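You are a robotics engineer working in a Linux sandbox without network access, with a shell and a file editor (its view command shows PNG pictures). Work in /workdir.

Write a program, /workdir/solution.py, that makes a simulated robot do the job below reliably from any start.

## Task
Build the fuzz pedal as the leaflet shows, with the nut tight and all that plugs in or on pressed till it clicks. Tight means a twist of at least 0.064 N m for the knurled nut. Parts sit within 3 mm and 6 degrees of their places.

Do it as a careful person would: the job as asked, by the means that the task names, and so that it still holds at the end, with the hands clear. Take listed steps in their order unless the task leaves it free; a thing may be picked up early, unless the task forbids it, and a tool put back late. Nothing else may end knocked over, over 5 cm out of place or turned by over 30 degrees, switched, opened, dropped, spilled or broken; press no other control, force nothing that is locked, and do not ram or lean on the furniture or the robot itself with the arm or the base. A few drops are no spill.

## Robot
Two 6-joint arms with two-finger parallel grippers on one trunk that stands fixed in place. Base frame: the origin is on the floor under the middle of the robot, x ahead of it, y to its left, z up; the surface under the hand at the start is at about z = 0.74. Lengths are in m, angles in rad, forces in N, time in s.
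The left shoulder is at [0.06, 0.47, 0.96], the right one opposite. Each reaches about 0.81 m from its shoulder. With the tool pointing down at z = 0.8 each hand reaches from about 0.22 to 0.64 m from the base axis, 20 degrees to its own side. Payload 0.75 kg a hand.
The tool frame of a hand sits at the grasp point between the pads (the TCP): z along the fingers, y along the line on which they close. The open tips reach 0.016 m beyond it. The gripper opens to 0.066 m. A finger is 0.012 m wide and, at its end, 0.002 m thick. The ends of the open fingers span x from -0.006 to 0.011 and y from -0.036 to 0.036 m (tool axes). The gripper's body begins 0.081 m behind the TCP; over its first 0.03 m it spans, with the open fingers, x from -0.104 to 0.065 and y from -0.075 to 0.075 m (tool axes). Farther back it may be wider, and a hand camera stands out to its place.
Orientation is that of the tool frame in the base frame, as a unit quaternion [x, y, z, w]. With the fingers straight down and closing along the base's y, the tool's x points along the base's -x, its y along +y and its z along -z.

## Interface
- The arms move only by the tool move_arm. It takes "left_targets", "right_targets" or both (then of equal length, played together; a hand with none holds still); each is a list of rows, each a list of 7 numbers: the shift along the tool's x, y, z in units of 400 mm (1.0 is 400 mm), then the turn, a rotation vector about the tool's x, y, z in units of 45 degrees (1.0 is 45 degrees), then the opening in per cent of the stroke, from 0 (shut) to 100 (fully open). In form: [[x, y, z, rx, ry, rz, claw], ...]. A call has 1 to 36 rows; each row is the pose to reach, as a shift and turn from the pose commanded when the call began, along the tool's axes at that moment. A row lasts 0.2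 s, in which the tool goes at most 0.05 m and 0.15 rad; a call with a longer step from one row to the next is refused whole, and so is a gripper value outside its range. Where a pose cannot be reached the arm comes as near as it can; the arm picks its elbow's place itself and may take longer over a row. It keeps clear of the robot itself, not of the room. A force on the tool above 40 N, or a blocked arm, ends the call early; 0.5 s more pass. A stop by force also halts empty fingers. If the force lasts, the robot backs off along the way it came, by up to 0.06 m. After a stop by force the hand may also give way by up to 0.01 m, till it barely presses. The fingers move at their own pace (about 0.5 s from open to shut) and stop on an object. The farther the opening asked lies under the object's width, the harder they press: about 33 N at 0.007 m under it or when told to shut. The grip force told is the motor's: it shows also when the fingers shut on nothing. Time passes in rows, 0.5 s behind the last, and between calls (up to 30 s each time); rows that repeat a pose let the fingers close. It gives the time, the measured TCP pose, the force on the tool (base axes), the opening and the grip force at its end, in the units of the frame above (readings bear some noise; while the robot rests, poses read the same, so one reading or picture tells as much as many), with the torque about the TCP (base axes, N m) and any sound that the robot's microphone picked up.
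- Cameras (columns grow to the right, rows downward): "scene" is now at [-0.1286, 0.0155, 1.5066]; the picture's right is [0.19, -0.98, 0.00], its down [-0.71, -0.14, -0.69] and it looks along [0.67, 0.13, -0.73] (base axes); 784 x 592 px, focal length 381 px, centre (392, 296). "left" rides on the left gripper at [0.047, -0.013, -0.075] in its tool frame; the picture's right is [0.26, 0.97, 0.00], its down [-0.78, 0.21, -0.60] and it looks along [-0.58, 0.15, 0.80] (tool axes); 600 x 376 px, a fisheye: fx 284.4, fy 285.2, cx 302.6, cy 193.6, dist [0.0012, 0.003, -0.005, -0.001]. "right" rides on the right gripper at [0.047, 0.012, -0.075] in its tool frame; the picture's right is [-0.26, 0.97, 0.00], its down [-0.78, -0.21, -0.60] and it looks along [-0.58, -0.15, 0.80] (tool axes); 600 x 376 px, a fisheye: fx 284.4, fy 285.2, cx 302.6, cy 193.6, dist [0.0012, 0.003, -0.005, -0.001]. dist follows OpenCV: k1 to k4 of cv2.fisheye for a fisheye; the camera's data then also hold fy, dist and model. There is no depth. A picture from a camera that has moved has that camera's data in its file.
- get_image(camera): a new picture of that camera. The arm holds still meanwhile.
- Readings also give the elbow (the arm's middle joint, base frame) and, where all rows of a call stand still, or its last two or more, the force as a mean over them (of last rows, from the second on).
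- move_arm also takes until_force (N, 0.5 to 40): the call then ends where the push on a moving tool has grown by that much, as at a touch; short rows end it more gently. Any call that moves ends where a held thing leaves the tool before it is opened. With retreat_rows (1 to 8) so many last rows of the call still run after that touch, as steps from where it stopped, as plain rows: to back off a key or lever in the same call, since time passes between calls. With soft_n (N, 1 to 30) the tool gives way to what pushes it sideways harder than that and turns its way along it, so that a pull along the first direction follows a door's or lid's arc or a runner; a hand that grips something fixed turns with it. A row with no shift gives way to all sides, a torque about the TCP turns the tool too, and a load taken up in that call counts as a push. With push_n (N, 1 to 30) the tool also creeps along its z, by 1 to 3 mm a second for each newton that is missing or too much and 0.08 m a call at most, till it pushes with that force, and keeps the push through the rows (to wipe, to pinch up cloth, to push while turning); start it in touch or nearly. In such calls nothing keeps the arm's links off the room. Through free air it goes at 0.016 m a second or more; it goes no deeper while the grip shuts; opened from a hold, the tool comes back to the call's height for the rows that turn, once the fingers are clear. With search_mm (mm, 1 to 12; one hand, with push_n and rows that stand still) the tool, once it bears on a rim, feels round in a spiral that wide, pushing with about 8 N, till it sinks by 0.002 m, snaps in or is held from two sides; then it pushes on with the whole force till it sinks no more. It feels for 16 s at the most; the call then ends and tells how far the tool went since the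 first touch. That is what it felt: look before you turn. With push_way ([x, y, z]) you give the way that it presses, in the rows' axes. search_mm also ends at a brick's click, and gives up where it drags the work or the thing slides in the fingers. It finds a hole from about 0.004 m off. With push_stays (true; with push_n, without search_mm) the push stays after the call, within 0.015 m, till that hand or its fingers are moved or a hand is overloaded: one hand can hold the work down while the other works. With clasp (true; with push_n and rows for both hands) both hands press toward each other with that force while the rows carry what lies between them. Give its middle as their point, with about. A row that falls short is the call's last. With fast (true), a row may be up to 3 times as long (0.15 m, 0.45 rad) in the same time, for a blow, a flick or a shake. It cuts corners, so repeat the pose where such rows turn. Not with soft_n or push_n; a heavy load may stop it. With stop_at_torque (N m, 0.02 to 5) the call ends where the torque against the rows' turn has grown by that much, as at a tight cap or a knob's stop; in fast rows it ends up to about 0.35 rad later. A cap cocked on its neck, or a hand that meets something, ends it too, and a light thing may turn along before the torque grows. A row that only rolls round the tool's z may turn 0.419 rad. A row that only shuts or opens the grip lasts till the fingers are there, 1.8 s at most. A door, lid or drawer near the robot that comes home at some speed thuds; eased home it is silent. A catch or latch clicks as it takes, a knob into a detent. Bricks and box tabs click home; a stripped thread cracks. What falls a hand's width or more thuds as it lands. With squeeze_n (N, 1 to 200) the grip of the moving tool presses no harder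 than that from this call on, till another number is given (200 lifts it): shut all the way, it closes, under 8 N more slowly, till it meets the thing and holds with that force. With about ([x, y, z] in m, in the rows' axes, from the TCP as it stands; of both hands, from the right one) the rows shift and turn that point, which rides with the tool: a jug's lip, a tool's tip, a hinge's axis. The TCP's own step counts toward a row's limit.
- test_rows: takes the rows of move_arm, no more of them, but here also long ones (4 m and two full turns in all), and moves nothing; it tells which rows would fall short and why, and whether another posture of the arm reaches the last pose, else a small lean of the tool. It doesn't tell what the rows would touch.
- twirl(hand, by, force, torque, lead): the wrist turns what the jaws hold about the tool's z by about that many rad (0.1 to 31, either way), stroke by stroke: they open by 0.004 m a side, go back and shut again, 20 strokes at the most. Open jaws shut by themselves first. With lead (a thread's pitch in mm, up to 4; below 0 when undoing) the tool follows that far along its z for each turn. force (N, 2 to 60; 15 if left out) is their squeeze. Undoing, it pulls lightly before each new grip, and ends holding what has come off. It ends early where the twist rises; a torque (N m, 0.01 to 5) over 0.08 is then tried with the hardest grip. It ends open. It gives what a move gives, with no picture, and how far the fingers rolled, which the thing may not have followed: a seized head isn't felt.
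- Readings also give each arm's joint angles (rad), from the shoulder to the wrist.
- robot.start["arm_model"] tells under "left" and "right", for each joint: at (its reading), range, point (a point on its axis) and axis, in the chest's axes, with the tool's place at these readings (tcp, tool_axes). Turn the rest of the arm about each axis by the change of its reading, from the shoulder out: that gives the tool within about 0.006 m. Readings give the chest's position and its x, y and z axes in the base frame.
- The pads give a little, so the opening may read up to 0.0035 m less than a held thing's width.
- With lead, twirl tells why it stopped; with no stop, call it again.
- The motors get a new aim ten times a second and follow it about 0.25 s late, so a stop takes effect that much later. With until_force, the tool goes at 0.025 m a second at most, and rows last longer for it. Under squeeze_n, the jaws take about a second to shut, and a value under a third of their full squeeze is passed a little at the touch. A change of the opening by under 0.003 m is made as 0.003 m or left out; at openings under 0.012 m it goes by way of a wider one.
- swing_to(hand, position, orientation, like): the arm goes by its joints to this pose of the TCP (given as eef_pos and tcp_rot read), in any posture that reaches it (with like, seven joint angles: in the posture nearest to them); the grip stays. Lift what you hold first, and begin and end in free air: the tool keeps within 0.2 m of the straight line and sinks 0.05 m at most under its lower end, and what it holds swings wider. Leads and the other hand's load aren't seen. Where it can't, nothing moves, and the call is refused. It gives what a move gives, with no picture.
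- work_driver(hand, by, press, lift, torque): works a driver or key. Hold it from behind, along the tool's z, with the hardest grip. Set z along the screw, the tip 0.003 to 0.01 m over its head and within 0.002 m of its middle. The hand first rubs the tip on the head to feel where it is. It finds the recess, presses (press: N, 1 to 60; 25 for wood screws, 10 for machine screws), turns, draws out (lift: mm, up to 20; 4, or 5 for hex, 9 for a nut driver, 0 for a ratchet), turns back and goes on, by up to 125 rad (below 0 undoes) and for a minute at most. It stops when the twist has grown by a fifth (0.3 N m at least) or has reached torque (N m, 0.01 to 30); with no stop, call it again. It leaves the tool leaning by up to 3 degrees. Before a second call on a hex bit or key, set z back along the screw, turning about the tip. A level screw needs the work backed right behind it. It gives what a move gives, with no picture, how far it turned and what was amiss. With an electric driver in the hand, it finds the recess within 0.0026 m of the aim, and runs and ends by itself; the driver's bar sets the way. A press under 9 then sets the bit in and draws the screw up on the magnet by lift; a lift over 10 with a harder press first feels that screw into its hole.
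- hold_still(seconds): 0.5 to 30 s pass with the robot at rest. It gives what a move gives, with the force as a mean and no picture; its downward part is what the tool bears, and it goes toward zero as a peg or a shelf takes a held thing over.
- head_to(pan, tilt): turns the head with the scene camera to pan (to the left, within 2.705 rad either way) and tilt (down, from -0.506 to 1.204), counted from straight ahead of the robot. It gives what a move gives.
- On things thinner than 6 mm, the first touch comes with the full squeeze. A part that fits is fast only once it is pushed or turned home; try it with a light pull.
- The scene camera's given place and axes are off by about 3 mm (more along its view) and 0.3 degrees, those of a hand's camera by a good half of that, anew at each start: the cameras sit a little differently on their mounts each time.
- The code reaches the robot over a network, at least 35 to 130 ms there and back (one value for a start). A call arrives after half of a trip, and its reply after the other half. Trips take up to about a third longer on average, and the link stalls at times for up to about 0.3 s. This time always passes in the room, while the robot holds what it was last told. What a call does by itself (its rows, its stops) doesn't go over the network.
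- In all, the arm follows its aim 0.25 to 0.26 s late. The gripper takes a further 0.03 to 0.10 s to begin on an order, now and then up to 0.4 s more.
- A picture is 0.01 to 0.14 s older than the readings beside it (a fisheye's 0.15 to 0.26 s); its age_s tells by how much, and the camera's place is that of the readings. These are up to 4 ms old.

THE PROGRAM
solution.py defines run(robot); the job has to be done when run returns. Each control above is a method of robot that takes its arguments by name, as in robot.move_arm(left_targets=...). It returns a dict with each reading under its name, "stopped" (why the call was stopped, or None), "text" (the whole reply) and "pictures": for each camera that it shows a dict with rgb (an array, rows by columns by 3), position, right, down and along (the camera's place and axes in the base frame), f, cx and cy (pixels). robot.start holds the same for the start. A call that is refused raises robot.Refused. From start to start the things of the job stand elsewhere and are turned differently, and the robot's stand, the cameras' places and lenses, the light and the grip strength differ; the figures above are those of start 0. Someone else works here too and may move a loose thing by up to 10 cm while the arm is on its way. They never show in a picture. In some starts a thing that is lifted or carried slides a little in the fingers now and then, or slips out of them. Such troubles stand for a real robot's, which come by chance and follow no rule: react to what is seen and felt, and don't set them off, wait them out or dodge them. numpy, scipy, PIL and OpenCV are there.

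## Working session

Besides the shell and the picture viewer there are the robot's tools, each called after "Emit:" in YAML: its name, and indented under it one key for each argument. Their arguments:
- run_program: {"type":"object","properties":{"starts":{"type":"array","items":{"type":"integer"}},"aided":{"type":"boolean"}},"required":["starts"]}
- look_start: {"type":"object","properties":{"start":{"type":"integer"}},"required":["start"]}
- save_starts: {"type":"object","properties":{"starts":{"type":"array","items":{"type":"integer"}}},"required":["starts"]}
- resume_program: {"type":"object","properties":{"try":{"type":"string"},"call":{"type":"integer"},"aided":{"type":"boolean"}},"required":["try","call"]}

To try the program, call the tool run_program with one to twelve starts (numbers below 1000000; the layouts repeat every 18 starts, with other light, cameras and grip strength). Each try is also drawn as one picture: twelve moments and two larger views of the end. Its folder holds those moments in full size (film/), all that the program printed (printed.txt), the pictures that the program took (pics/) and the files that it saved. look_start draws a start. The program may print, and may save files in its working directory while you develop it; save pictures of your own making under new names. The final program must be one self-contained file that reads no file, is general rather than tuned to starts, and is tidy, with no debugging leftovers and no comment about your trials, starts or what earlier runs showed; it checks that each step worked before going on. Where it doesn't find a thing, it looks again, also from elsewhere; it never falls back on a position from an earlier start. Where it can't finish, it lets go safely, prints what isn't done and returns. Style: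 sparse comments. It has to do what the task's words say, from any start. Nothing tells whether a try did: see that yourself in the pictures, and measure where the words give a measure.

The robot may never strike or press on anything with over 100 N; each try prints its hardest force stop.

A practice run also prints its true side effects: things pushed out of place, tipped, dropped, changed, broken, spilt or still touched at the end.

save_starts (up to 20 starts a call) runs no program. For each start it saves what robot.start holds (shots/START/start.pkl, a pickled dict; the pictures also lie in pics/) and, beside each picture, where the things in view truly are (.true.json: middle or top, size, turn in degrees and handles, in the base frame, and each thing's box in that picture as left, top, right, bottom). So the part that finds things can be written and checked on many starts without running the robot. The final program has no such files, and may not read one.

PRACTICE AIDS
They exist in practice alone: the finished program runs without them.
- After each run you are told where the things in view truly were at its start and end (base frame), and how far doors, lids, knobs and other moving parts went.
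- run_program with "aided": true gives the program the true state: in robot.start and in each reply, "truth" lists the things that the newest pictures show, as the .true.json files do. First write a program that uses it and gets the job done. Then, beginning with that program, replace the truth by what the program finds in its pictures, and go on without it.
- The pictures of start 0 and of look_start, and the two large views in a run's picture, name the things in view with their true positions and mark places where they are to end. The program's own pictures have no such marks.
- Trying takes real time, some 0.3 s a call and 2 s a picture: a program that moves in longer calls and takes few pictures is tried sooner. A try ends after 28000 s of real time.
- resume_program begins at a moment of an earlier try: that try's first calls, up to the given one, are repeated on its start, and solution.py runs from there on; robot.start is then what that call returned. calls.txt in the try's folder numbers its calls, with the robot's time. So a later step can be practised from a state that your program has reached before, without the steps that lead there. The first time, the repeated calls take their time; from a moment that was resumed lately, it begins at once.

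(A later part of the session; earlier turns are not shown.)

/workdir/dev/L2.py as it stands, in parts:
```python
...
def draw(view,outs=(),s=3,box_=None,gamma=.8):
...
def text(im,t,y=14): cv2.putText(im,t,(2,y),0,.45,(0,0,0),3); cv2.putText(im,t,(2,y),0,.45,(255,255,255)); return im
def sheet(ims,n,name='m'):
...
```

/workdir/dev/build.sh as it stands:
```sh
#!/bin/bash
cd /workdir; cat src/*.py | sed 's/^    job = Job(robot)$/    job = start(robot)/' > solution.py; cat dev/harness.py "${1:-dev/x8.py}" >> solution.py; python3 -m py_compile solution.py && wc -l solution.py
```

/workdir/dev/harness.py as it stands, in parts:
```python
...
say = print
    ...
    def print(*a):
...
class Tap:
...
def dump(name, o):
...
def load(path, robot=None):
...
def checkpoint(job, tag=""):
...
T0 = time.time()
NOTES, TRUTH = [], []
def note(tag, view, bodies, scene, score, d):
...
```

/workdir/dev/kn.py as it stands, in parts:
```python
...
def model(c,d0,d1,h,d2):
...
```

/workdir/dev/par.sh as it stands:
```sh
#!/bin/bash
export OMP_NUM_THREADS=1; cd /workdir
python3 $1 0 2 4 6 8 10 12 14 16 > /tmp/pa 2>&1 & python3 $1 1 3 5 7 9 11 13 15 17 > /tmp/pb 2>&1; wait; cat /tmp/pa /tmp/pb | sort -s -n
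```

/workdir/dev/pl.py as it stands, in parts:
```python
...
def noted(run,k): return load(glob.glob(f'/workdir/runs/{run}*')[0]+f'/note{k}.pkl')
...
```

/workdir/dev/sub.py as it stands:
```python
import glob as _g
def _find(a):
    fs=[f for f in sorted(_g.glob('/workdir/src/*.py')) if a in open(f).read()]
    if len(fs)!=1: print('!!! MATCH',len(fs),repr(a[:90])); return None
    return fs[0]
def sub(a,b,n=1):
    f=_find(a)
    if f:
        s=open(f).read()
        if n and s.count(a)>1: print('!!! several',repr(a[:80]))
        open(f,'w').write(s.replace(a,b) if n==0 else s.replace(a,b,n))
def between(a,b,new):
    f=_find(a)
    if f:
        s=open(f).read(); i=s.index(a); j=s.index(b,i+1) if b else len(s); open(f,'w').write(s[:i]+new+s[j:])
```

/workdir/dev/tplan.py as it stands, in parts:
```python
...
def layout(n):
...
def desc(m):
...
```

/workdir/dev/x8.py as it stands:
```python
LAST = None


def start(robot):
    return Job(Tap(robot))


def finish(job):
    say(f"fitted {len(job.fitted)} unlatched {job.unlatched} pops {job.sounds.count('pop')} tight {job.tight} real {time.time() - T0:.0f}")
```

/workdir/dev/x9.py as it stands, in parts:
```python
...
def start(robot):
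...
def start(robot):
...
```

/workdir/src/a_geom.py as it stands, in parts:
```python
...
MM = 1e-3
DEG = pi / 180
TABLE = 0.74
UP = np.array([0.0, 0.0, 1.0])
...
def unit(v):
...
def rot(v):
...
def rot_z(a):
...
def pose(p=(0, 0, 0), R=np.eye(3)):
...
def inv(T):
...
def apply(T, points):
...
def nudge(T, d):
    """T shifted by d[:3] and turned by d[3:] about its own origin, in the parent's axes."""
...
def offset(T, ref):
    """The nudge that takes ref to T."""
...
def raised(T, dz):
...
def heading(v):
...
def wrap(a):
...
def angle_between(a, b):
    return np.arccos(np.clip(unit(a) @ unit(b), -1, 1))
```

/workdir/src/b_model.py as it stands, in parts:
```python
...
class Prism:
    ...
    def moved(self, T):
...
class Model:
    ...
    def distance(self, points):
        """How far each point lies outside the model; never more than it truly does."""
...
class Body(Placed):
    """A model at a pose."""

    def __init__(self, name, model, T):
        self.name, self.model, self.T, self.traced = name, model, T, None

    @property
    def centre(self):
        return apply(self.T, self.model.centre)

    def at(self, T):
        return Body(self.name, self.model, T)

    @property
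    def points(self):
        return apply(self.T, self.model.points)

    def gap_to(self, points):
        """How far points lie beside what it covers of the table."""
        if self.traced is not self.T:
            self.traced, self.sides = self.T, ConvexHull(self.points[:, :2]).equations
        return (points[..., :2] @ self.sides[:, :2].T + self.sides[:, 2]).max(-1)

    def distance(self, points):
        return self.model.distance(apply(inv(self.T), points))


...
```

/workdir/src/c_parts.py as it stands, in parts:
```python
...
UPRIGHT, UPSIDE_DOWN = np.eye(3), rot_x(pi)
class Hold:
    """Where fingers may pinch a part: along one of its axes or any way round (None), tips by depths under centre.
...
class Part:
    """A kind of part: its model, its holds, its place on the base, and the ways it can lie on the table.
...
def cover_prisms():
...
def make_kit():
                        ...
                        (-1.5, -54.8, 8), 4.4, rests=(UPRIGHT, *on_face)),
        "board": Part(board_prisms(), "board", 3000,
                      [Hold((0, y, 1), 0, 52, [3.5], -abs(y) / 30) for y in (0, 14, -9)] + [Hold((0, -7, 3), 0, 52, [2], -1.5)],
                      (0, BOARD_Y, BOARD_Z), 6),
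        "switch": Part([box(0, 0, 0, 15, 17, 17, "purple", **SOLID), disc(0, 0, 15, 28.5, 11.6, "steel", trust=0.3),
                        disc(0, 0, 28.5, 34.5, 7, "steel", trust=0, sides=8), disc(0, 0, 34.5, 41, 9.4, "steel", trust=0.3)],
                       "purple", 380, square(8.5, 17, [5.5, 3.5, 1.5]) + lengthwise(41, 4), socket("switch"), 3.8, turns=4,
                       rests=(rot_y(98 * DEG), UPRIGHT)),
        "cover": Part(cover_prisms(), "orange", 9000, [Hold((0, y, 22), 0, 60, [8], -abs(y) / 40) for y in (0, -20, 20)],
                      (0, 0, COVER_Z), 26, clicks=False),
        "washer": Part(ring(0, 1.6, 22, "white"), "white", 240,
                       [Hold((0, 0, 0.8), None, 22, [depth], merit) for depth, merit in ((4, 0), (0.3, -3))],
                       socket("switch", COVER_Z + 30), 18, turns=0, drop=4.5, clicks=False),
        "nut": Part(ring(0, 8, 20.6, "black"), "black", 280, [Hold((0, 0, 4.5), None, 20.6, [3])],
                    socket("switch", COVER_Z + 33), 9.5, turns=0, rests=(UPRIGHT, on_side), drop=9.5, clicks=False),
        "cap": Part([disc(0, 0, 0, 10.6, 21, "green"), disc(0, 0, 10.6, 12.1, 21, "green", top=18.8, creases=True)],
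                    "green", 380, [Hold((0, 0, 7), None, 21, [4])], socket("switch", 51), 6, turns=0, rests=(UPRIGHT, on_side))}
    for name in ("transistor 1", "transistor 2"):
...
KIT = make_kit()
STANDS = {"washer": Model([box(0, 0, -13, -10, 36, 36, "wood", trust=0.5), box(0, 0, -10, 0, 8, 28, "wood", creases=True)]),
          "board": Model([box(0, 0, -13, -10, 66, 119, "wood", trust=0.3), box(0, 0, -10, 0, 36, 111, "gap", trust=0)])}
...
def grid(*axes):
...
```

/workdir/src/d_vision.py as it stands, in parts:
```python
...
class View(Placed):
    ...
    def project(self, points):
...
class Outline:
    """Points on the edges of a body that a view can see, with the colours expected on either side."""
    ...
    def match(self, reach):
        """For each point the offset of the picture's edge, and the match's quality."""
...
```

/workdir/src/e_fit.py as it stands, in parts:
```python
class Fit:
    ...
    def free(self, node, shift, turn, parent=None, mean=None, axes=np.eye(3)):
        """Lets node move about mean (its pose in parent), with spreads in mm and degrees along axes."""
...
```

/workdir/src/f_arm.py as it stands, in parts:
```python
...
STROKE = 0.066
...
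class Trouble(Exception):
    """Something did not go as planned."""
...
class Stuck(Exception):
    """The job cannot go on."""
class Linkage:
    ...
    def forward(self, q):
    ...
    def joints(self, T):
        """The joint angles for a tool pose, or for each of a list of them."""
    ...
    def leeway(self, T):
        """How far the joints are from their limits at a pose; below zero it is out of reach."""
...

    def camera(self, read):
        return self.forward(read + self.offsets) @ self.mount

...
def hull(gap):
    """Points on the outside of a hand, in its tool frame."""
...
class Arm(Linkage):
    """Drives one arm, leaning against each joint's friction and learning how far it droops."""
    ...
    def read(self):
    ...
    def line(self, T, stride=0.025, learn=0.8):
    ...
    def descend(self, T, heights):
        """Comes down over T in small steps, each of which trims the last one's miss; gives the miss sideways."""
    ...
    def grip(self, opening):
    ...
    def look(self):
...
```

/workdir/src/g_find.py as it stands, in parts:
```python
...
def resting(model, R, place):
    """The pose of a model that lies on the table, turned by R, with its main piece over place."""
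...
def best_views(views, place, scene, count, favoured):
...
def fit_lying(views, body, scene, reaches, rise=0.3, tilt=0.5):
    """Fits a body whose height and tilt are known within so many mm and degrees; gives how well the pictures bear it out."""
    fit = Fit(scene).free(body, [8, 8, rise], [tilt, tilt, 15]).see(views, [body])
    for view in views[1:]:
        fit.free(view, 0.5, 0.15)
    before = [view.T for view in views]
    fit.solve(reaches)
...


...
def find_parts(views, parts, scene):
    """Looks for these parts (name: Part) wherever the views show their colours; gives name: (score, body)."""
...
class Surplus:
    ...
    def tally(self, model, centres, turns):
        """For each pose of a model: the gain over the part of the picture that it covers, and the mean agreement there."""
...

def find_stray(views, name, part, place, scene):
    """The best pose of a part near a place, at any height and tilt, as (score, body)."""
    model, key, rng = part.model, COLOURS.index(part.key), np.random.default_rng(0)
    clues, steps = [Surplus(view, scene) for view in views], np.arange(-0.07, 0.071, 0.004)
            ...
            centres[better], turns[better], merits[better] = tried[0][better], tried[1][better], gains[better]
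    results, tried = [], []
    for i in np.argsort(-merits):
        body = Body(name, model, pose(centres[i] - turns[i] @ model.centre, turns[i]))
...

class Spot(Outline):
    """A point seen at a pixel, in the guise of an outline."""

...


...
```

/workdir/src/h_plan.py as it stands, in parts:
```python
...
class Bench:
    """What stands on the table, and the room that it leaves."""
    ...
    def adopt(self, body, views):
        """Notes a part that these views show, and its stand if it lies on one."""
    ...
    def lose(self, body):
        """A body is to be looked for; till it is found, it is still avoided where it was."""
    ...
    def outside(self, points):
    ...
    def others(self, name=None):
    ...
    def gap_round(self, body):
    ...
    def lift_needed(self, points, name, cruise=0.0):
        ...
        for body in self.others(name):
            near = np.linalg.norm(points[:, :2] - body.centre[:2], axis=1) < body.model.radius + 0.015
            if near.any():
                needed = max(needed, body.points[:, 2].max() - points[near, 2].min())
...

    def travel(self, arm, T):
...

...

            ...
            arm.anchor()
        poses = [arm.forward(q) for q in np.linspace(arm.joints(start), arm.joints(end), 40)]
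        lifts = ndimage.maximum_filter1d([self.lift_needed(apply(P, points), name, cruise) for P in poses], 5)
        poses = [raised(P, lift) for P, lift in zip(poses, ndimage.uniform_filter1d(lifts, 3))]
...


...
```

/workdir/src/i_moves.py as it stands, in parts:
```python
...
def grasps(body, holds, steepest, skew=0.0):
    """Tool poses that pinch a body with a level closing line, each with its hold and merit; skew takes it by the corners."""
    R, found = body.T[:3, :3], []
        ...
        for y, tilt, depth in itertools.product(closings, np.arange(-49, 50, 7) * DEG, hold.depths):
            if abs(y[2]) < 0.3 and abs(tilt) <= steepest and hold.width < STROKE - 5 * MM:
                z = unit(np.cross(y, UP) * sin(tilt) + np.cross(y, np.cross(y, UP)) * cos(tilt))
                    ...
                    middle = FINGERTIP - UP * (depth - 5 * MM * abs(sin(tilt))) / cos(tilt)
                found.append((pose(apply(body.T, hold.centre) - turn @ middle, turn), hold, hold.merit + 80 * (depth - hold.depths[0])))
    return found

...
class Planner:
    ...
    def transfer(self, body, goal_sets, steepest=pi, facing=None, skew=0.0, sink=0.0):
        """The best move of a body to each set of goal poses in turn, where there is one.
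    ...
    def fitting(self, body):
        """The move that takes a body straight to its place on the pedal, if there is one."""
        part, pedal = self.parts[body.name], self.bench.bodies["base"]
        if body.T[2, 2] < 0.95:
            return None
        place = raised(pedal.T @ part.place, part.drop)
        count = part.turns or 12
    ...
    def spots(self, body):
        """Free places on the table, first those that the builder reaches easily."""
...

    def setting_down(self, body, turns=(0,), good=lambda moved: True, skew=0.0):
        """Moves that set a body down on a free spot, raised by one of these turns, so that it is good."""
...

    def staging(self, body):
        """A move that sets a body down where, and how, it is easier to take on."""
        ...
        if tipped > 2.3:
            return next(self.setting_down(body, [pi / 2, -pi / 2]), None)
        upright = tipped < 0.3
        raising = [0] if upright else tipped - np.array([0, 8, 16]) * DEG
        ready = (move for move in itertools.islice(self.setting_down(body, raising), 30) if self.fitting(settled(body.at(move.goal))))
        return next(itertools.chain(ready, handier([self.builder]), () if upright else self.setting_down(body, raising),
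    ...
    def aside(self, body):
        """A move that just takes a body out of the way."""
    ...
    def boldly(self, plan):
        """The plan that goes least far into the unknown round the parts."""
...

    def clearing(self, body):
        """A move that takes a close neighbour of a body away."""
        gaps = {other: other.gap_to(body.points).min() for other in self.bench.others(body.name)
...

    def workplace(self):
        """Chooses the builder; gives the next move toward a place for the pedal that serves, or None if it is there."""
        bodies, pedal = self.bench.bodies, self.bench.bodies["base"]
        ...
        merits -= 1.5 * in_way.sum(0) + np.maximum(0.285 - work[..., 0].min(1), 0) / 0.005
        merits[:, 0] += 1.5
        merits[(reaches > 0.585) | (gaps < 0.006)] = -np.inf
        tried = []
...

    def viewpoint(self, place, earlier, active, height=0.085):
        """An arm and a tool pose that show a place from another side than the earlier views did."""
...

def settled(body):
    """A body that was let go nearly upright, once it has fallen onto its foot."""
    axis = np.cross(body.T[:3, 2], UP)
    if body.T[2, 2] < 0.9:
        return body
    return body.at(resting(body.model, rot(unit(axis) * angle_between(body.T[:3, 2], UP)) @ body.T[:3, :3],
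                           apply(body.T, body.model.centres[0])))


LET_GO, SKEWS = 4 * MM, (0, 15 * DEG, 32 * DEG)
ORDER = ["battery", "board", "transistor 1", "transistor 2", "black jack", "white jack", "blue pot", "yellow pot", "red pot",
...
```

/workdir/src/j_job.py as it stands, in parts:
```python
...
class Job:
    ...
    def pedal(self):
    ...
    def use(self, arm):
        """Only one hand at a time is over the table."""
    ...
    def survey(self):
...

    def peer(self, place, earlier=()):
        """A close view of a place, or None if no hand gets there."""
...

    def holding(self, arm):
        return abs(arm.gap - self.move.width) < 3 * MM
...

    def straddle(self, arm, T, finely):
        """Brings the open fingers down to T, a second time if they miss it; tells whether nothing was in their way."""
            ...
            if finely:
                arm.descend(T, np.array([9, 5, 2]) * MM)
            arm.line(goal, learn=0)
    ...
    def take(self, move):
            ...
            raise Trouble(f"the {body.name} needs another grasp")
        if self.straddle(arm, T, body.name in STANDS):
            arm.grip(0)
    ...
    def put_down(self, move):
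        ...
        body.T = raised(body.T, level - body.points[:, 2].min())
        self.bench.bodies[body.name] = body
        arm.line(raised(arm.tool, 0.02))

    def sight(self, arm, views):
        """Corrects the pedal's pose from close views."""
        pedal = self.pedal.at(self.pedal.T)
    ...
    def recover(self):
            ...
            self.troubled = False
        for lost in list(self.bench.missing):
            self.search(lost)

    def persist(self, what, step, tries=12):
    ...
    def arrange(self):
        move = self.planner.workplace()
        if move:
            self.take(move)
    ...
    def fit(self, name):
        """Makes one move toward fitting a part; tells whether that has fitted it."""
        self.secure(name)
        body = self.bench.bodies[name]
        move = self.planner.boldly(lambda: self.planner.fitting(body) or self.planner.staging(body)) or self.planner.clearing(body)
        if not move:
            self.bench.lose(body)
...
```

```bash
cd /workdir && export OMP_NUM_THREADS=1 && cat > dev/bm.py <<'E'
exec(open('/workdir/dev/tplan.py').read().split("if __name__")[0])
for n in map(int,sys.argv[1:]):
    B,P=layout(n); out=[]; t0=time.time()
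    for i in range(6):
        m=P.workplace()
        if not m: out.append('stays'); break
        a=m.arm; b=m.body; d=offset(m.goal,b.T)
        qs=np.linspace(a.joints(raised(b.T@m.grasp,.02)),a.joints(raised(m.goal@m.grasp,.02)),30)
        over=[]; 
        for q in qs:
            L=b.at(a.forward(q)@inv(m.grasp)); pts=apply(L.T,L.model.lattice)
            over+=[o.name for o in B.others(b.name) if o.gap_to(pts).min()<0.005]
        out.append(f"{b.name} {desc(m)} {np.linalg.norm(d[:2])*1e3:.0f}mm {d[5]/DEG:.0f}deg over {sorted(set(over))}"); B.bodies[b.name]=settled(b.at(m.goal))
        if b.name=="base": break
    print(n,P.builder.hand,f'{time.time()-t0:.0f}s',*out,flush=True)
E
dev/par.sh dev/bm.py
```

```text
0 left 3s base l21>21 108mm 65deg over ['board', 'board stand']
1 right 3s stays
2 right 3s base l7>7 161mm -69deg over ['cover', 'red knob']
3 left 3s base r7>7~6 429mm -96deg over ['blue knob', 'cover', 'red knob', 'transistor 1', 'white jack']
4 right 3s base r7>8 112mm -56deg over ['board', 'board stand', 'red pot', 'transistor 1']
5 left 3s base l7>7 68mm -70deg over []
6 left 14s blue pot l0>0 69mm 0deg over [] black jack l0>0 123mm 0deg over [] base r28>28 395mm -1deg over ['battery', 'black jack', 'board', 'board stand', 'cover', 'transistor 1', 'white jack']
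7 left 3s base r7>7 247mm -151deg over ['board', 'board stand', 'red pot', 'yellow pot']
8 left 3s base r7>7 231mm -108deg over ['board', 'board stand', 'transistor 2']
9 right 3s base r7>7 69mm 110deg over ['cover', 'nut']
10 right 3s base r7>7~6 39mm 149deg over ['board', 'board stand', 'cover', 'red knob']
11 left 3s base l7>7 56mm 25deg over []
12 right 3s base r0>0~6 160mm -92deg over ['board', 'board stand']
13 right 3s stays
14 right 3s base r7>7 92mm -175deg over ['cover']
15 right 3s base r0>0 33mm -5deg over []
16 right 3s base r7>8 91mm -150deg over ['board stand', 'cover']
17 right 8s switch r0>0 57mm 0deg over [] base r7>7 113mm 71deg over ['board stand']
```

```bash
cd /workdir && export OMP_NUM_THREADS=1 && cat > dev/p1.py <<'E'
exec(open('/workdir/dev/sub.py').read())
# carrying level and low
sub('''    def camera(self, read):
''','''    def route(self, start, end):
        """Tool poses on the way between two, by the joints; what the hand holds is kept level if they allow it."""
        poses = [self.forward(q) for q in np.linspace(self.joints(start), self.joints(end), 40)]
        ups = [P[:3, :3] @ up for P, up in zip(poses, np.linspace(start[2, :3], end[2, :3], 40))]
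        level = [pose(P[:3, 3], uprighting(up) @ P[:3, :3]) for P, up in zip(poses, ups)]
        smooth = np.abs(np.diff(self.joints(level), axis=0)).max() < 0.2
        return level if smooth and self.leeway(level).min() >= min(self.leeway([start, end]).min() - 0.01, 0) else poses

    def camera(self, read):
''')
sub('''    return np.arccos(np.clip(unit(a) @ unit(b), -1, 1))
''','''    return np.arccos(np.clip(unit(a) @ unit(b), -1, 1))


def uprighting(v):
    """The least turn that makes v point up."""
    return rot(unit(np.cross(v, UP)) * angle_between(v, UP))
''')
sub('''        poses = [arm.forward(q) for q in np.linspace(arm.joints(start), arm.joints(end), 40)]
''','''        poses = arm.route(start, end)
''')
sub('''            near = np.linalg.norm(points[:, :2] - body.centre[:2], axis=1) < body.model.radius + 0.015
''','''            near = body.gap_to(points) < 0.018
''')
between('''def settled(body):''','''LET_GO, SKEWS''','''def settled(body):
    """A body that was let go nearly upright, once it has fallen onto its foot."""
    if body.T[2, 2] < 0.9:
        return body
    return body.at(resting(body.model, uprighting(body.T[:3, 2]) @ body.T[:3, :3], apply(body.T, body.model.centres[0])))


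''')
sub('''        merits[:, 0] += 1.5
''','''        merits -= np.clip(1 - self.passing(pedal, poses) / 0.02, 0, 1.2)
        merits[:, 0] += 1.5
''')
sub('''    def workplace(self):
''','''    def passing(self, body, goals):
        """How closely a body passes the others when it is carried to each of these poses."""
        shifts = goals[:, None, :3, 3] - body.T[:3, 3]
        turns = wrap(heading(goals[:, :3, 0].T) - heading(body.T[:, 0]))
        corners = grid(*np.linspace(body.model.low, body.model.high, 3).T[:2], [0]) @ body.T[:3, :3].T
        swept = [body.T[:3, 3] + shifts * share + corners @ Rotation.from_euler("z", -turns[:, None] * share).as_matrix()
                 for share in (0.2, 0.4, 0.6, 0.8)]
        return np.min([other.gap_to(np.hstack(swept)).min(1) for other in self.bench.others(body.name)], 0)

    def workplace(self):
''')
E
python3 dev/p1.py && dev/par.sh dev/bm.py
```

```text
0 left 4s base l14>14 115mm -115deg over []
1 right 4s stays
2 left 4s base l0>0 91mm 81deg over ['cover', 'switch']
3 left 4s base r7>7~6 429mm -96deg over ['blue knob', 'cover', 'red knob', 'transistor 1', 'white jack']
4 right 4s base r7>8 112mm -56deg over ['board', 'board stand', 'red pot', 'transistor 1']
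5 left 4s base l7>7 62mm -40deg over []
6 right 17s cap r0>0 56mm 0deg over [] blue knob r0>0 165mm 0deg over [] base r28>28 317mm -1deg over ['battery', 'cap', 'cover']
7 left 4s base r7>7 247mm -151deg over ['board', 'board stand', 'red pot', 'yellow pot']
8 left 4s base r7>7 231mm -108deg over ['board', 'board stand', 'transistor 2']
9 right 4s base r7>7 69mm 110deg over ['cover', 'nut']
10 right 4s base r7>7~6 54mm -46deg over []
11 left 4s base l7>7 56mm 25deg over []
12 right 4s base r0>0~6 151mm -92deg over ['board stand']
13 right 4s stays
14 right 4s base r14>14 92mm 5deg over []
15 right 4s base r0>0 33mm -5deg over []
16 right 4s base r7>8 91mm 30deg over []
17 right 9s switch r0>0 57mm 0deg over [] base r7>7 113mm 56deg over ['board stand']
```

```bash
cd /workdir && export OMP_NUM_THREADS=1 && cat > dev/p1.py <<'E'
exec(open('/workdir/dev/sub.py').read())
sub('''    """A model at a pose."""

    def __init__(self, name, model, T):
''','''    """A model at a pose; it is perched if it lies or leans on other things."""

    perched = False

    def __init__(self, name, model, T):
''')
sub('''        "cover": Part(cover_prisms(), "orange", 9000, [Hold((0, y, 22), 0, 60, [8], -abs(y) / 40) for y in (0, -20, 20)],
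''','''        "cover": Part(cover_prisms(), "orange", 9000,
                      [Hold((0, y, 22), 0, 60, [8], -abs(y) / 40) for y in (0, -20, 20)] + [Hold((0, 0, 15), 0, 60, [5], -0.6)],
''')
# strays
sub('''def find_stray(views, name, part, place, scene):
    """The best pose of a part near a place, at any height and tilt, as (score, body)."""
''','''def find_stray(views, name, part, place, scene, guess):
    """The best pose of a part near a place, at any height and tilt, as (score, body); a guess is tried as well."""
''')
between('''    results, tried = [], []
    for i in np.argsort(-merits):''','''class Spot(''','''    results, guesses = [], []
    for i in np.argsort(-merits):
        body = Body(name, model, pose(centres[i] - turns[i] @ model.centre, turns[i]))
        if len(guesses) < 6 and merits[i] > max(0.7 * merits.max(), 0) and not any(same_pose(body, other) for other in guesses):
            guesses.append(body)
    for body in guesses + ([Body(name, model, guess.T)] if guess else []):
        support = fit_lying(views, body, scene, (6, 4, 2.5, 1.5), 4, 10)
        alike = np.mean([clue.tally(model, body.centre[None], body.T[None, :3, :3])[1] for clue in clues])
        results.append(((support + min(alike, support)) / 2 - 0.06, body))
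        print("      stray", round(support, 2), round(alike, 2), body.centre * 1e3, body.T[2, :3])  #D
    return max(results, key=lambda result: result[0], default=(0.0, None))


def same_pose(a, b):
    return a.distance(b.points).max() < min(0.15 * a.model.radius, 3 * MM) and angle_between(a.T[:3, 2], b.T[:3, 2]) < 0.3


def find_lost(views, name, part, place, scene):
    """The best pose of a part as (score, body): on the table wherever the last views show it, or anyhow near a place."""
    score, body = find_parts(views[-6:], {name: part}, [other for other in scene if other.name != f"{name} stand"]).get(name, (0, None))
    near = best_views(views, place, scene[:0], 3, views)
    if score < 0.62 and len(near) > 1:
        rival, stray = find_stray(near, name, part, place, scene, body)
        if rival > score:
            score, body = rival, body if body and same_pose(body, stray) else stray
            stray.perched = any(other.gap_to(stray.points).min() < 2 * MM for other in scene)
    return score, body


''')
sub("best_views(views, place, scene[:0], 3, views)","best_views(views, place, [], 3, views)")
between('''    def peer(self, place, earlier=()):''','''    def holding(''','''    def peer(self, place, earlier, height=0.085):
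        """A close view of a place, or None if no hand gets there."""
        arm, T = self.planner.viewpoint(place, earlier, self.active, height)
        if arm:
            self.use(arm)
            arm.opening = STROKE
            self.bench.travel(arm, T)
            return arm.look()

    def seek(self, name, last, places=()):
        """Looks for a part where it was last known to be, then at further places; if it is found, gives the views."""
        part, scene, views, leads = self.planner.parts[name], self.bench.others(name), [], []
        queue = [last] * 3 + list(places)
        while queue:
            place = queue.pop(0) * [1, 1, 0] + TABLE * UP
            view = self.peer(place, views, max(0.085, 1.4 * part.model.radius))
            if not view:
                continue
            views.append(view)
            score, body = find_lost(views, name, part, place, scene)
            if body: note("search", views[-1], [body], scene, score, np.r_[body.centre - last, 0, 0, 0]); dump(f"seek{len(NOTES) - 1}", (views, name, place, scene)); print("     up", body.T[2, :3], body.perched)  #D
            if score > 0.28 and hypot(*(body.centre - place)[:2]) > 0.04:
                if all(np.linalg.norm(body.centre - lead) > 0.03 for lead in leads):
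                    leads.append(body.centre)
                    queue[:0] = [body.centre] * 2
            elif len(views) > 1 and score > max(0.6 - 0.05 * len(views), 0.42 - 0.015 * len(views), 0.3):
                self.bench.adopt(body, views)
                return views

    def search(self, name):
        """Finds a missing part, and any of its neighbours that it has pushed."""
        last, places = self.bench.missing[name], grid(np.arange(0.24, 0.62, 0.09), np.arange(-0.36, 0.37, 0.09), [TABLE])
        views = self.seek(name, last, sorted(places[self.bench.outside(places) < 0.06], key=lambda place: np.linalg.norm(place - last)))
        if not views:
            raise Stuck(f"the {name} cannot be found")
        for other in self.bench.others(name):
            scene = self.bench.others(other.name)
            near = other.name in KIT and other.gap_to(np.vstack([last, self.bench.bodies[name].points])).min() < 0.02
            showing = best_views(views, other.centre, scene, 2, views) if near else []
            if showing: print("   neighbour", other.name, round(fit_lying(showing, other.at(other.T), scene, (3, 1.5)), 2))  #D
            if showing and fit_lying(showing, other.at(other.T), scene, (3, 1.5)) < 0.35:
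                self.seek(other.name, other.centre)

''')
sub("def viewpoint(self, place, earlier, active, height=0.085):","def viewpoint(self, place, earlier, active, height):")
sub('''        for lost in list(self.bench.missing):
            self.search(lost)
''','''        while self.bench.missing:
            self.search(next(iter(self.bench.missing)))
''')
# grasps and staging
sub('''    """Tool poses that pinch a body with a level closing line, each''','''    """Tool poses that pinch a body with a nearly level closing line, each''')
sub("if abs(y[2]) < 0.3 and abs(tilt)","if abs(y[2]) < 0.6 and abs(tilt)")
sub('''                found.append((pose(apply(body.T, hold.centre) - turn @ middle, turn), hold, hold.merit + 80 * (depth - hold.depths[0])))
''','''                merit = hold.merit + 80 * (depth - hold.depths[0]) - 6 * max(abs(y[2]) - 0.3, 0)
                found.append((pose(apply(body.T, hold.centre) - turn @ middle, turn), hold, merit))
''')
sub('''        if body.T[2, 2] < 0.95:
            return None
        place = raised''','''        if body.T[2, 2] < 0.8 or body.name not in STANDS and (body.T[2, 2] < 0.95 or body.perched):
            return None
        place = raised''')
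between('''    def setting_down(''','''    def staging(''','''    def setting_down(self, body, attitudes=None, good=lambda moved: True, skew=0.0):
        """Moves that set a body down on a free spot, in its present attitude or one of these, so that it is good."""
        sets = ([body.at(resting(body.model, rot_z(yaw) @ R, spot))
                 for yaw in np.arange(12) * pi / 6 for R in attitudes or [body.T[:3, :3]]] for spot in self.spots(body))
        yield from self.transfer(body, ([moved.T for moved in each if self.bench.gap_round(moved) > 0.008 and good(moved)]
                                        for each in sets), skew=skew)

''')
sub('''            return next(self.setting_down(body, [pi / 2, -pi / 2]), None)
        upright = tipped < 0.3
        raising = [0] if upright else tipped - np.array([0, 8, 16]) * DEG
''','''            return next(self.setting_down(body, [turn(s * pi / 2) for turn in (rot_x, rot_y) for s in (1, -1)]), None)
        upright, hinge = tipped < 0.3, unit(np.cross(body.T[:3, 2], UP))
        raising = [rot(hinge * (tipped - short * DEG)) @ body.T[:3, :3] for short in ([0] if upright else [0, 8, 16])]
''')
sub('''    def clearing(self, body):
''','''    def unstacking(self, name):
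        """A move that takes a part other than this one off what it is perched on."""
        return next(filter(None, (self.aside(body) for body in self.bench.others(name) if body.perched and body.name != "base")), None)

    def clearing(self, body):
''')
sub('''        merits[:, 0] += 1.5
''','''        merits[:, 0] += -np.inf if pedal.perched else 1.5
''')
sub('''        move = self.planner.workplace()
        if move:''','''        move = self.planner.unstacking("base") or self.planner.workplace()
        if move:''')
sub('''        body = self.bench.bodies[name]
        move = self.planner.boldly(lambda: self.planner.fitting(body) or self.planner.staging(body)) or self.planner.clearing(body)
''','''        body, planner = self.bench.bodies[name], self.planner
        move = planner.unstacking(name) or planner.boldly(lambda: planner.fitting(body) or planner.staging(body)) or planner.clearing(body)
''')
sub('''        self.bench.bodies[body.name] = body
        arm.line(raised(arm.tool, 0.02))
''','''        self.bench.bodies[body.name] = body
        if move.body.perched:
            self.bench.lose(body)
        arm.line(raised(arm.tool, 0.02))
''')
between('''    def straddle(self, arm, T, finely):''','''                arm.descend(T, np.array([9, 5, 2]) * MM)''','''    def straddle(self, arm, T, body):
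        """Brings the open fingers down to T, a second time if they miss it; tells whether nothing was in their way."""
        tips = apply(T, hull(arm.opening))[:, 2].min() - body.points[:, 2].min()
        goal = raised(T, -1.5 * MM * (-0.5 * MM < tips < 1.2 * MM))
        for first in (True, False):
            arm.line(nudge(goal, np.r_[UP - T[:3, 1] * T[2, 1], 0, 0, 0] * 0.018), learn=0.8 * first)
            if body.name in STANDS:
''')
sub("if self.straddle(arm, T, body.name in STANDS):","if self.straddle(arm, T, body):")
E
python3 dev/p1.py && cat > dev/x10.py <<'E'
exec_x8 = None
LAST = None


def start(robot):
    job = Job(Tap(robot))
    rng = np.random.default_rng(int(abs(robot.start["left_eef_pos"][0]) * 1e6))
    plain_travel, dropped = Bench.travel, []

    def travel(self, arm, T):
        name = arm.load and arm.load.name
        if not name or name in dropped or np.linalg.norm((T - arm.tool)[:2, 3]) < 0.04 or rng.random() > ODDS.get(name, 0.3):
            return plain_travel(self, arm, T)
        dropped.append(name)

        def follow(rows, learn=0.8):
            if learn == 0:
                return Arm.follow(arm, rows, learn)
            del arm.follow
            k = rng.integers(2, len(rows))
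            arm.follow(rows[:k], 0)
            print("INJECT", name, k, len(rows), "height", round((arm.load.at(arm.tool @ arm.load.T).points[:, 2].min() - TABLE) * 1e3))
            arm.opening = arm.gap + 0.008
            arm.follow((rows + rows[-1:])[k:k + 2], 0)
            arm.grip(0)
            raise Trouble("injected drop")
        arm.follow = follow
        plain_travel(self, arm, T)
    Bench.travel = travel
    return job


ODDS = {"base": 0.8, "board": 0.6, "cover": 0.4, "washer": 0.4}


def finish(job):
    say(f"fitted {len(job.fitted)} unlatched {job.unlatched} pops {job.sounds.count('pop')} tight {job.tight} real {time.time() - T0:.0f}")
E
dev/par.sh dev/tplan.py | cut -c1-260
```

```text
0 left [0.34 0.06] moves 30 4s 10s base l14>14 | board l7>7 | washer r21>21
1 right [ 0.36 -0.07] moves 27 4s 12s | board r21>21 | washer r0>0
2 left [0.33 0.06] moves 29 4s 10s base l0>0 | board l0>0 | washer r21>21
3 left [0.31 0.06] moves 26 4s 11s base r7>7~6 | board l14>14 | washer r21>21
4 right [ 0.34 -0.01] moves 27 4s 11s base r7>8 | board l14>14 | washer r0>0
5 left [0.36 0.08] moves 28 4s 9s base l7>7 | board l14>14 | washer r21>21
6 right [ 0.34 -0.07] moves 31 18s 15s cap r0>0 blue knob r0>0 base r28>28 | board l28>28 | washer r0>0
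7 left [0.39 0.05] moves 33 4s 128s base r7>7 | board r21>21 | washer r14>14
8 left [0.31 0.03] moves 27 5s 8s base r7>7 | board r14>14 | washer r0>0
9 right [ 0.37 -0.04] moves 27 4s 9s base r7>7 | board l7>7 | washer r0>0
10 right [ 0.34 -0.04] moves 31 4s 21s base r7>7~6 | board l21>21 | washer r0>0
11 left [0.39 0.09] moves 32 5s 12s base l7>7 | board l0>0 | washer r42>42
12 right [ 0.34 -0.07] moves 32 5s 31s base r0>0~6 | board r7>7 | washer r0>0
13 right [ 0.39 -0.13] moves 26 5s 10s | board r7>7 | washer r0>0
14 right [ 0.36 -0.04] moves 26 5s 14s base r14>14 | board l14>14 | washer r0>0
15 right [ 0.31 -0.09] moves 29 5s 16s base r0>0 | board l7>7 | washer r0>0
16 right [ 0.36 -0.09] moves 30 5s 27s base r7>8 | board r28>28 | washer r0>1
17 right [ 0.34 -0.07] moves 27 9s 8s switch r0>0 base r7>7 | board l14>14 | washer r0>0
```

```bash
cd /workdir && export OMP_NUM_THREADS=1 && grep -n "search\|Trouble" runs/053_start34/log.txt | cut -c1-150 | sed -n 1,14p; cat > dev/st.py <<'E'
exec(open('/workdir/dev/pl.py').read())
print=say
def show(views,body,scene,tag):
    out=[]
    for v in views:
        o=Outline(v,body,scene+[body])
        if len(o.uv): o.match(1.5)
        s=float(np.clip(260*.42*np.linalg.norm(body.centre-v.T[:3,3])/285/max(body.model.radius,.022),.6,3))
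        out.append(text(draw(v,[o],s,(v.project(body.centre),260,260)),tag))
    return (out+[out[0]*0]*3)[:3]
def case(views,name,place,scene,part=None):
    t=time.time(); score,body=find_lost(views,name,part or KIT[name],np.array(place),scene)
    say(name,round(score,2),round(time.time()-t,1),'s',body and (body.centre,body.T[2,:3],body.perched))
    return show(views[-3:],body,scene,f'{name} {score:.2f}') if body else []
if __name__=='__main__':
    ims=[]
    N=[noted('054_start37',k) for k in (86,87,88)]; sc=[b for b in N[2][3] if b.name!='transistor 1']
    ims+=case([N[0][1],N[2][1]],'transistor 1',[.35,-.05,.74],sc)
    N=[noted('054_start36',k) for k in (2,3,4,5)]; sc=[b for b in N[2][3]+N[2][2] if b.name!='board']
    ims+=case([N[0][1],N[1][1],N[3][1]],'board',[.46,.04,.74],sc)
    ims+=case([N[0][1],N[1][1],N[3][1]],'base',[.40,.02,.74],[b for b in sc if b.name!='base'])
    for ks in ((127,128),(150,152,153)):
        N=[noted('053_start34',k) for k in ks]; sc=[b for b in N[-1][3] if b.name!='cover']
        ims+=case([n[1] for n in N],'cover',N[-1][2][0].centre*[1,1,0]+[0,0,.74],sc)
    sheet(ims,6)
E
python3 dev/st.py
```

```text
13:Trouble with fitting the battery: the battery is not where it was
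14:  note 4 search battery score 0.41 d [70.75 39.82  8.35] [0. 0. 0.]
15:  note 5 search battery score 0.53 d [70.63 39.7   8.3 ] [0. 0. 0.]
75:Trouble with fitting the transistor 1: stopped in row 25 (right hand): the held thing left the tool; the commanded pose is now the measured one
76:  note 27 search transistor 1 score 0.63 d [-25.74 -38.54   4.87] [0. 0. 0.]
77:  note 28 search transistor 1 score 0.65 d [-26.28 -37.59   4.8 ] [0. 0. 0.]
337:Trouble with fitting the cover: stopped in row 3 (right hand): the held thing left the tool; the commanded pose is now the measured one
338:  note 121 search cover score 0.69 d [ 1.69 -0.32 15.19] [0. 0. 0.]
339:  note 122 search cover score 0.70 d [ 1.5   0.43 15.1 ] [0. 0. 0.]
345:Trouble with fitting the cover: stopped in row 6 (right hand): the held thing left the tool; the commanded pose is now the measured one
346:  note 125 search cover score 0.61 d [-234.5  -149.05   15.05] [0. 0. 0.]
347:  note 126 search cover score 0.61 d [-234.5  -149.05   15.05] [0. 0. 0.]
348:Trouble with fitting the cover: no hand can take the cover
349:  note 127 search cover score 0.58 d [226.36 197.06  15.13] [0. 0. 0.]
      stray 0.48 0.85 [344.6  -50.57 766.23] [-0.02  0.81 -0.58]
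      stray 0.5 0.82 [345.14 -51.19 764.17] [ 0.75 -0.01 -0.67]
      stray 0.36 0.79 [344.44 -50.98 766.26] [-0.23 -0.79 -0.56]
      stray 0.49 0.82 [344.98 -50.68 765.39] [ 0.8   0.02 -0.6 ]
      stray 0.48 0.83 [344.91 -50.74 764.73] [ 0.02 -0.75 -0.66]
      stray 0.5 0.83 [344.93 -50.63 765.49] [ 0.8   0.03 -0.6 ]
transistor 1 0.44 1.0 s (array([ 0.35, -0.05,  0.76]), array([ 0.75, -0.01, -0.67]), True)
board 0 1.7 s None
      stray 0.06 -0.01 [465.39  56.62 757.76] [ 0.57  0.55 -0.61]
      stray 0.05 0.17 [401.13  67.89 762.41] [-0.62  0.45 -0.65]
      stray 0.07 0.09 [395.82  70.36 760.64] [ 0.6  -0.49 -0.63]
      stray 0.14 -0.05 [441.86  46.08 752.82] [ 0.55  0.19 -0.82]
      stray 0.68 -0.04 [411.88  19.45 750.69] [ 0. -0.  1.]
base 0.47 5.5 s (array([0.41, 0.02, 0.75]), array([ 0.01, -0.  ,  1.  ]), False)
cover 0.67 1.2 s (array([ 0.43, -0.12,  0.75]), array([0.07, 0.  , 1.  ]), False)
      stray 0.32 0.34 [ 423.78 -122.93  768.26] [-0.61 -0.08  0.79]
      stray 0.12 0.19 [ 433.2  -113.68  778.96] [0.74 0.66 0.13]
      stray 0.08 0.28 [ 429.3  -114.68  768.95] [-0.79  0.61  0.09]
      stray 0.22 0.36 [ 423.63 -123.1   760.34] [0.45 0.03 0.89]
      stray 0.31 0.27 [ 419.05 -124.59  776.67] [-0.68 -0.02  0.73]
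      stray 0.37 0.38 [ 421.12 -123.81  756.45] [-0.21 -0.    0.98]
      stray 0.49 0.42 [ 423.66 -124.    752.17] [-0.    0.04  1.  ]
cover 0.57 5.0 s (array([ 0.42, -0.12,  0.75]), array([0.01, 0.05, 1.  ]), False)
```

View /workdir/pics/m.png

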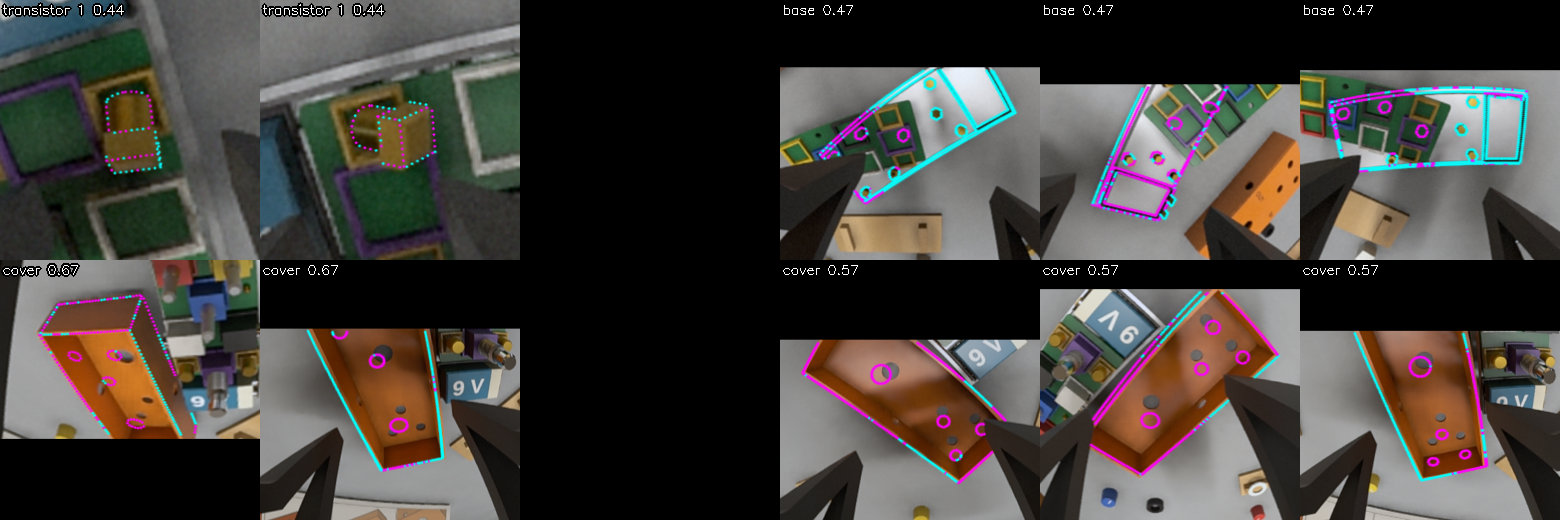

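```bash
cd /workdir && export OMP_NUM_THREADS=1 && cat > dev/p1.py <<'E'
exec(open('/workdir/dev/sub.py').read())
sub('''        fit.free(view, 0.5, 0.15)
''','''        fit.free(view, *((0.5, 0.15) if view.arm is views[0].arm else (1.5, 0.3)))
''')
E
python3 dev/p1.py; cat > dev/x11.py <<'E'
LAST = None


def start(robot):
    job = Job(Tap(robot))

    def build():
        job.survey()
        P = job.planner
        P.builder = job.arms[1]
        checkpoint(job, "survey")
        for name in FLIP:
            for stage, atts in (("side", [turn(s * pi / 2) for turn in (rot_x, rot_y) for s in (1, -1)]), ("down", [UPSIDE_DOWN])):
                try:
                    job.recover()
                    body = job.bench.bodies[name]
                    if stage == "side" and body.T[2, 2] < 0.5: continue
                    move = P.boldly(lambda: next(P.setting_down(body, atts), None))
                    print("=====", name, stage, bool(move))
                    if not move: break
                    job.take(move)
                    job.put_down(move)
                    body, views = job.bench.bodies[name], []
                    for _ in range(3):
                        views.append(job.peer(body.centre, views, max(0.07, 1.4 * body.model.radius)))
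                        note(f"flip {stage}", views[-1], [body], job.bench.others(name), 0, np.zeros(6))
                except Trouble as t:
                    print("Trouble", t); job.troubled = True
        checkpoint(job, "flipped")
    job.build = build
    return job


FLIP = ["cap", "red knob", "blue knob", "white jack", "black jack", "battery", "nut", "cover"]


def finish(job):
    say(f"real {time.time() - T0:.0f}")
E
sed -i 's/^    job.build = build$/    Job.build = lambda self: build()/' dev/x11.py; dev/build.sh dev/x11.py
```

```text
2519 solution.py
```

Emit:
run_program:
  starts: [13,1]
  aided: true

```text
start 13: the program ran to its end; ended at 445 s after 194 calls; force stops 0; side effects: none; picture: runs/055_start13/film.png
truly, at the start (base frame, m): pedal base middle [0.398, -0.12, 0.75], turned -90.0 degrees; pedal cover middle [0.419, -0.221, 0.755], turned -95.0 degrees; switch washer middle [0.471, -0.315, 0.754], turned -87.0 degrees; circuit board middle [0.419, -0.044, 0.756], turned -88.0 degrees; pedal battery middle [0.396, 0.1, 0.748], turned -49.0 degrees; transistor middle [0.237, 0.093, 0.745], turned 95.0 degrees; transistor middle [0.212, -0.039, 0.745], turned 36.0 degrees; white jack socket middle [0.425, 0.015, 0.747], turned 12.0 degrees; black jack socket middle [0.522, -0.018, 0.747], turned 18.0 degrees; red potentiometer middle [0.327, 0.025, 0.748], turned 157.0 degrees; yellow potentiometer middle [0.329, 0.11, 0.748], turned -12.0 degrees; blue potentiometer middle [0.246, 0.129, 0.748], turned -165.0 degrees; foot switch middle [0.516, -0.134, 0.748], turned -76.0 degrees; knurled nut middle [0.393, -0.287, 0.744], turned -19.0 degrees; red knob middle [0.431, -0.403, 0.748], turned 140.0 degrees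; yellow knob middle [0.529, -0.265, 0.748], turned -113.0 degrees
truly, at the end (base frame, m): pedal base middle [0.398, -0.12, 0.75], turned -90.0 degrees; pedal cover middle [0.435, -0.221, 0.755], turned 91.0 degrees; switch washer middle [0.471, -0.315, 0.754], turned -87.0 degrees; circuit board middle [0.419, -0.044, 0.756], turned -88.0 degrees; pedal battery middle [0.26, 0.029, 0.753], turned -30.0 degrees; transistor middle [0.237, 0.093, 0.745], turned 95.0 degrees; transistor middle [0.212, -0.039, 0.745], turned 36.0 degrees; white jack socket middle [0.288, -0.013, 0.75], turned -60.0 degrees; black jack socket middle [0.54, -0.205, 0.75], turned -90.0 degrees; red potentiometer middle [0.327, 0.025, 0.748], turned 157.0 degrees; yellow potentiometer middle [0.329, 0.11, 0.748], turned -12.0 degrees; blue potentiometer middle [0.246, 0.129, 0.748], turned -165.0 degrees; foot switch middle [0.516, -0.134, 0.748], turned -76.0 degrees; knurled nut middle [0.393, -0.287, 0.744], turned -19.0 degrees; red knob middle [0.426, -0.329, 0.749], turned -61.0 degrees; yellow knob middle [0.529, -0.265, 0.748], turned -113.0 degrees
real 273

start 1: the program ran to its end; ended at 583 s after 247 calls; force stops 0; side effects: none; picture: runs/055_start1/film.png
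truly, at the start (base frame, m): pedal base middle [0.369, -0.064, 0.75], turned -90.0 degrees; pedal cover middle [0.392, -0.198, 0.755], turned -90.0 degrees; switch washer middle [0.466, -0.275, 0.754], turned -110.0 degrees; circuit board middle [0.406, 0.058, 0.756], turned -73.0 degrees; pedal battery middle [0.333, 0.248, 0.748], turned -78.0 degrees; transistor middle [0.3, 0.181, 0.745], turned 29.0 degrees; transistor middle [0.249, -0.018, 0.745], turned -103.0 degrees; white jack socket middle [0.241, 0.078, 0.747], turned -86.0 degrees; black jack socket middle [0.499, -0.073, 0.747], turned 12.0 degrees; red potentiometer middle [0.431, 0.159, 0.748], turned 116.0 degrees; yellow potentiometer middle [0.572, 0.145, 0.748], turned 90.0 degrees; blue potentiometer middle [0.475, 0.24, 0.748], turned 72.0 degrees; foot switch middle [0.54, -0.125, 0.748], turned -112.0 degrees; knurled nut middle [0.529, 0.062, 0.744], turned 125.0 degrees; red knob middle [0.404, -0.264, 0.748], turned -80.0 degrees; yellow knob middle [0.557, -0.187, 0.748], turned 92.0 degrees
truly, at the end (base frame, m): 
real 310
```

```bash
cd /workdir && export OMP_NUM_THREADS=1; for s in 13 1; do grep -E "=====|Trouble|flip|search|up |put |locate|heard" runs/055_start$s/log.txt | cut -c1-110 | awk '/flip/{printf "%s ", $2; next} {print}' | head -70; done
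```

```text
  note 0 search nut score 0.44 d [ 0.19 -0.01  0.27] [0. 0. 0.]
     up [-0. -0.  1.] False
  note 1 search nut score 0.54 d [0.19 0.   0.31] [0. 0. 0.]
     up [ 0. -0.  1.] False
===== cap side True
  note 2 locate cap score 0.57 d [ 0.46 -0.82  0.37] [ 0.6  -0.05  4.69]
Trouble the cap needs another grasp
===== cap down False
===== red knob side True
  note 3 locate red knob score 0.79 d [-0.29 -0.76 -0.36] [0.18 0.03 0.75]
put [-1.37  0.59  1.28] [-2.6 -2.1  3.3] tilt 41
6 7 8 ===== red knob down False
===== blue knob side False
===== white jack side True
  note 9 locate white jack score 0.62 d [0.02 0.99 0.04] [0.68 0.05 0.19]
put [-1.94 -0.9  -0.43] [-3.  -3.4  3.7] tilt 48
12 13 14 ===== white jack down False
===== black jack side True
  note 15 locate black jack score 0.79 d [2.82 1.38 0.19] [-0.18 -0.56 -0.11]
put [1.69 0.52 3.56] [0.  1.3 1.3] tilt 42
18 19 20 ===== black jack down False
===== battery side True
  note 21 locate battery score 0.78 d [0.44 0.87 0.25] [ 0.39 -0.38  0.02]
put [-1.94  0.75 -0.76] [-3.2  3.9  5.1] tilt 55
24 25 26 ===== battery down False
===== nut side True
  note 27 locate nut score 0.21 d [-0.25  0.88  0.08] [-0.11 -0.21  3.39]
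Trouble the nut is not where it was
  note 28 search nut score 0.41 d [-0.06 -0.08 -0.04] [0. 0. 0.]
     up [0. 0. 1.] False
  note 29 search nut score 0.56 d [ 0.08 -0.07  1.22] [0. 0. 0.]
     up [ 0.19  0.65 -0.74] False
===== nut down True
  note 30 locate nut score 0.60 d [-0.3   0.55 -0.01] [ 0.09 -0.34  9.11]
Trouble the nut needs another grasp
===== cover side True
  note 31 locate cover score 0.69 d [-0.21  1.41  1.09] [-0.06 -0.63  0.15]
put [-1.14  0.15 -2.81] [-0.7 -0.3  4.9] tilt 48
34 35 36 ===== cover down True
  note 37 locate cover score 0.38 d [-0.55 -4.43 -0.21] [0.96 1.1  0.71]
put [-0.6  -0.02 -1.2 ] [-1.5 -0.3  6.4] tilt 48
40 41 42 checkpoint   note 0 search white jack score 0.11 d [-61.37 -53.2   65.21] [0. 0. 0.]
     up [-0.23  0.93  0.3 ] True
  note 1 search white jack score 0.07 d [  6.8  -67.    55.03] [0. 0. 0.]
     up [-0.48 -0.1   0.87] True
  note 2 search white jack score 0.10 d [-67.42 -40.2   51.34] [0. 0. 0.]
     up [ 0.06  0.75 -0.66] True
  note 3 search white jack score 0.52 d [-183.77   76.27    7.69] [0. 0. 0.]
     up [0.   0.01 1.  ] False
  note 4 search white jack score 0.52 d [-183.26   76.18    7.77] [0. 0. 0.]
     up [0. 0. 1.] False
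===== cap side False
===== red knob side False
===== blue knob side True
  note 5 locate blue knob score 0.74 d [ 1.77 -0.61 -0.12] [-0.03 -0.07 -1.35]
put [-1.08 -0.23  0.82] [-1.9  3.6  3.9] tilt 41
8 9 10 ===== blue knob down True
  note 11 locate blue knob score 0.70 d [ 0.87 -1.29 -0.09] [-0.45 -0.07  0.67]
put [-0.3  -2.11 -1.33] [-3.1 -3.1  7. ] tilt 55
14 15 16 ===== white jack side True
  note 17 locate white jack score 0.80 d [ 0.2  -0.23  0.02] [-0.07  1.81  0.32]
put [-1.3  -0.37 -0.53] [-2.9  4.   6.8] tilt 54
20 21 22 ===== white jack down False
===== black jack side True
  note 23 locate black jack score 0.01 d [ 1.35 -0.21  0.  ] [ 0.   -0.   -0.94]
Trouble the black jack is not where it was
  note 24 search black jack score 0.79 d [58.92  3.2   0.13] [0. 0. 0.]
     up [0.   0.01 1.  ] False
  note 25 search black jack score 0.75 d [58.01  4.03  0.26] [0. 0. 0.]
     up [0.01 0.01 1.  ] False
===== black jack down False
===== battery side True
  note 26 locate battery score 0.74 d [-0.04  0.51  0.02] [1.11 0.25 0.21]
put [ 1.38  1.03 -2.06] [-4.4  3.4  9.7] tilt 47
29 30 31 ===== battery down True
  note 32 locate battery score 0.51 d [-0.76 -1.15  0.24] [ 0.78 -0.68  0.89]
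put [ 0.9  -0.91 -0.84] [-4.6  3.4  4.4] tilt 41
35 36 37 ===== nut side True
  note 38 locate nut score 0.37 d [0.68 0.44 0.08] [ 0.15  0.03 -0.61]
put [-1.26  2.13 -0.32] [-3.2  1.9  1.8] tilt 48
41 42 43 ===== nut down True
  note 44 locate nut score 0.79 d [-5.07 -1.44 -0.24] [-0.05 -0.13 -0.41]
Trouble the nut needs another grasp
===== cover side True
  note 45 locate cover score 0.71 d [-1.47  0.66  0.62] [0.43 0.38 0.52]
put [ 0.56 -1.67 -1.57] [-2.3 -1.8  5.5] tilt 48
48 49 50 ===== cover down True
  note 51 locate cover score 0.57 d [-0.22 -1.   -0.67] [-0.35  1.07  0.41]
put [-1.12 -1.87 -0.53] [-4.1 -3.7  4.4] tilt 48
54 55 56 checkpoint 
```

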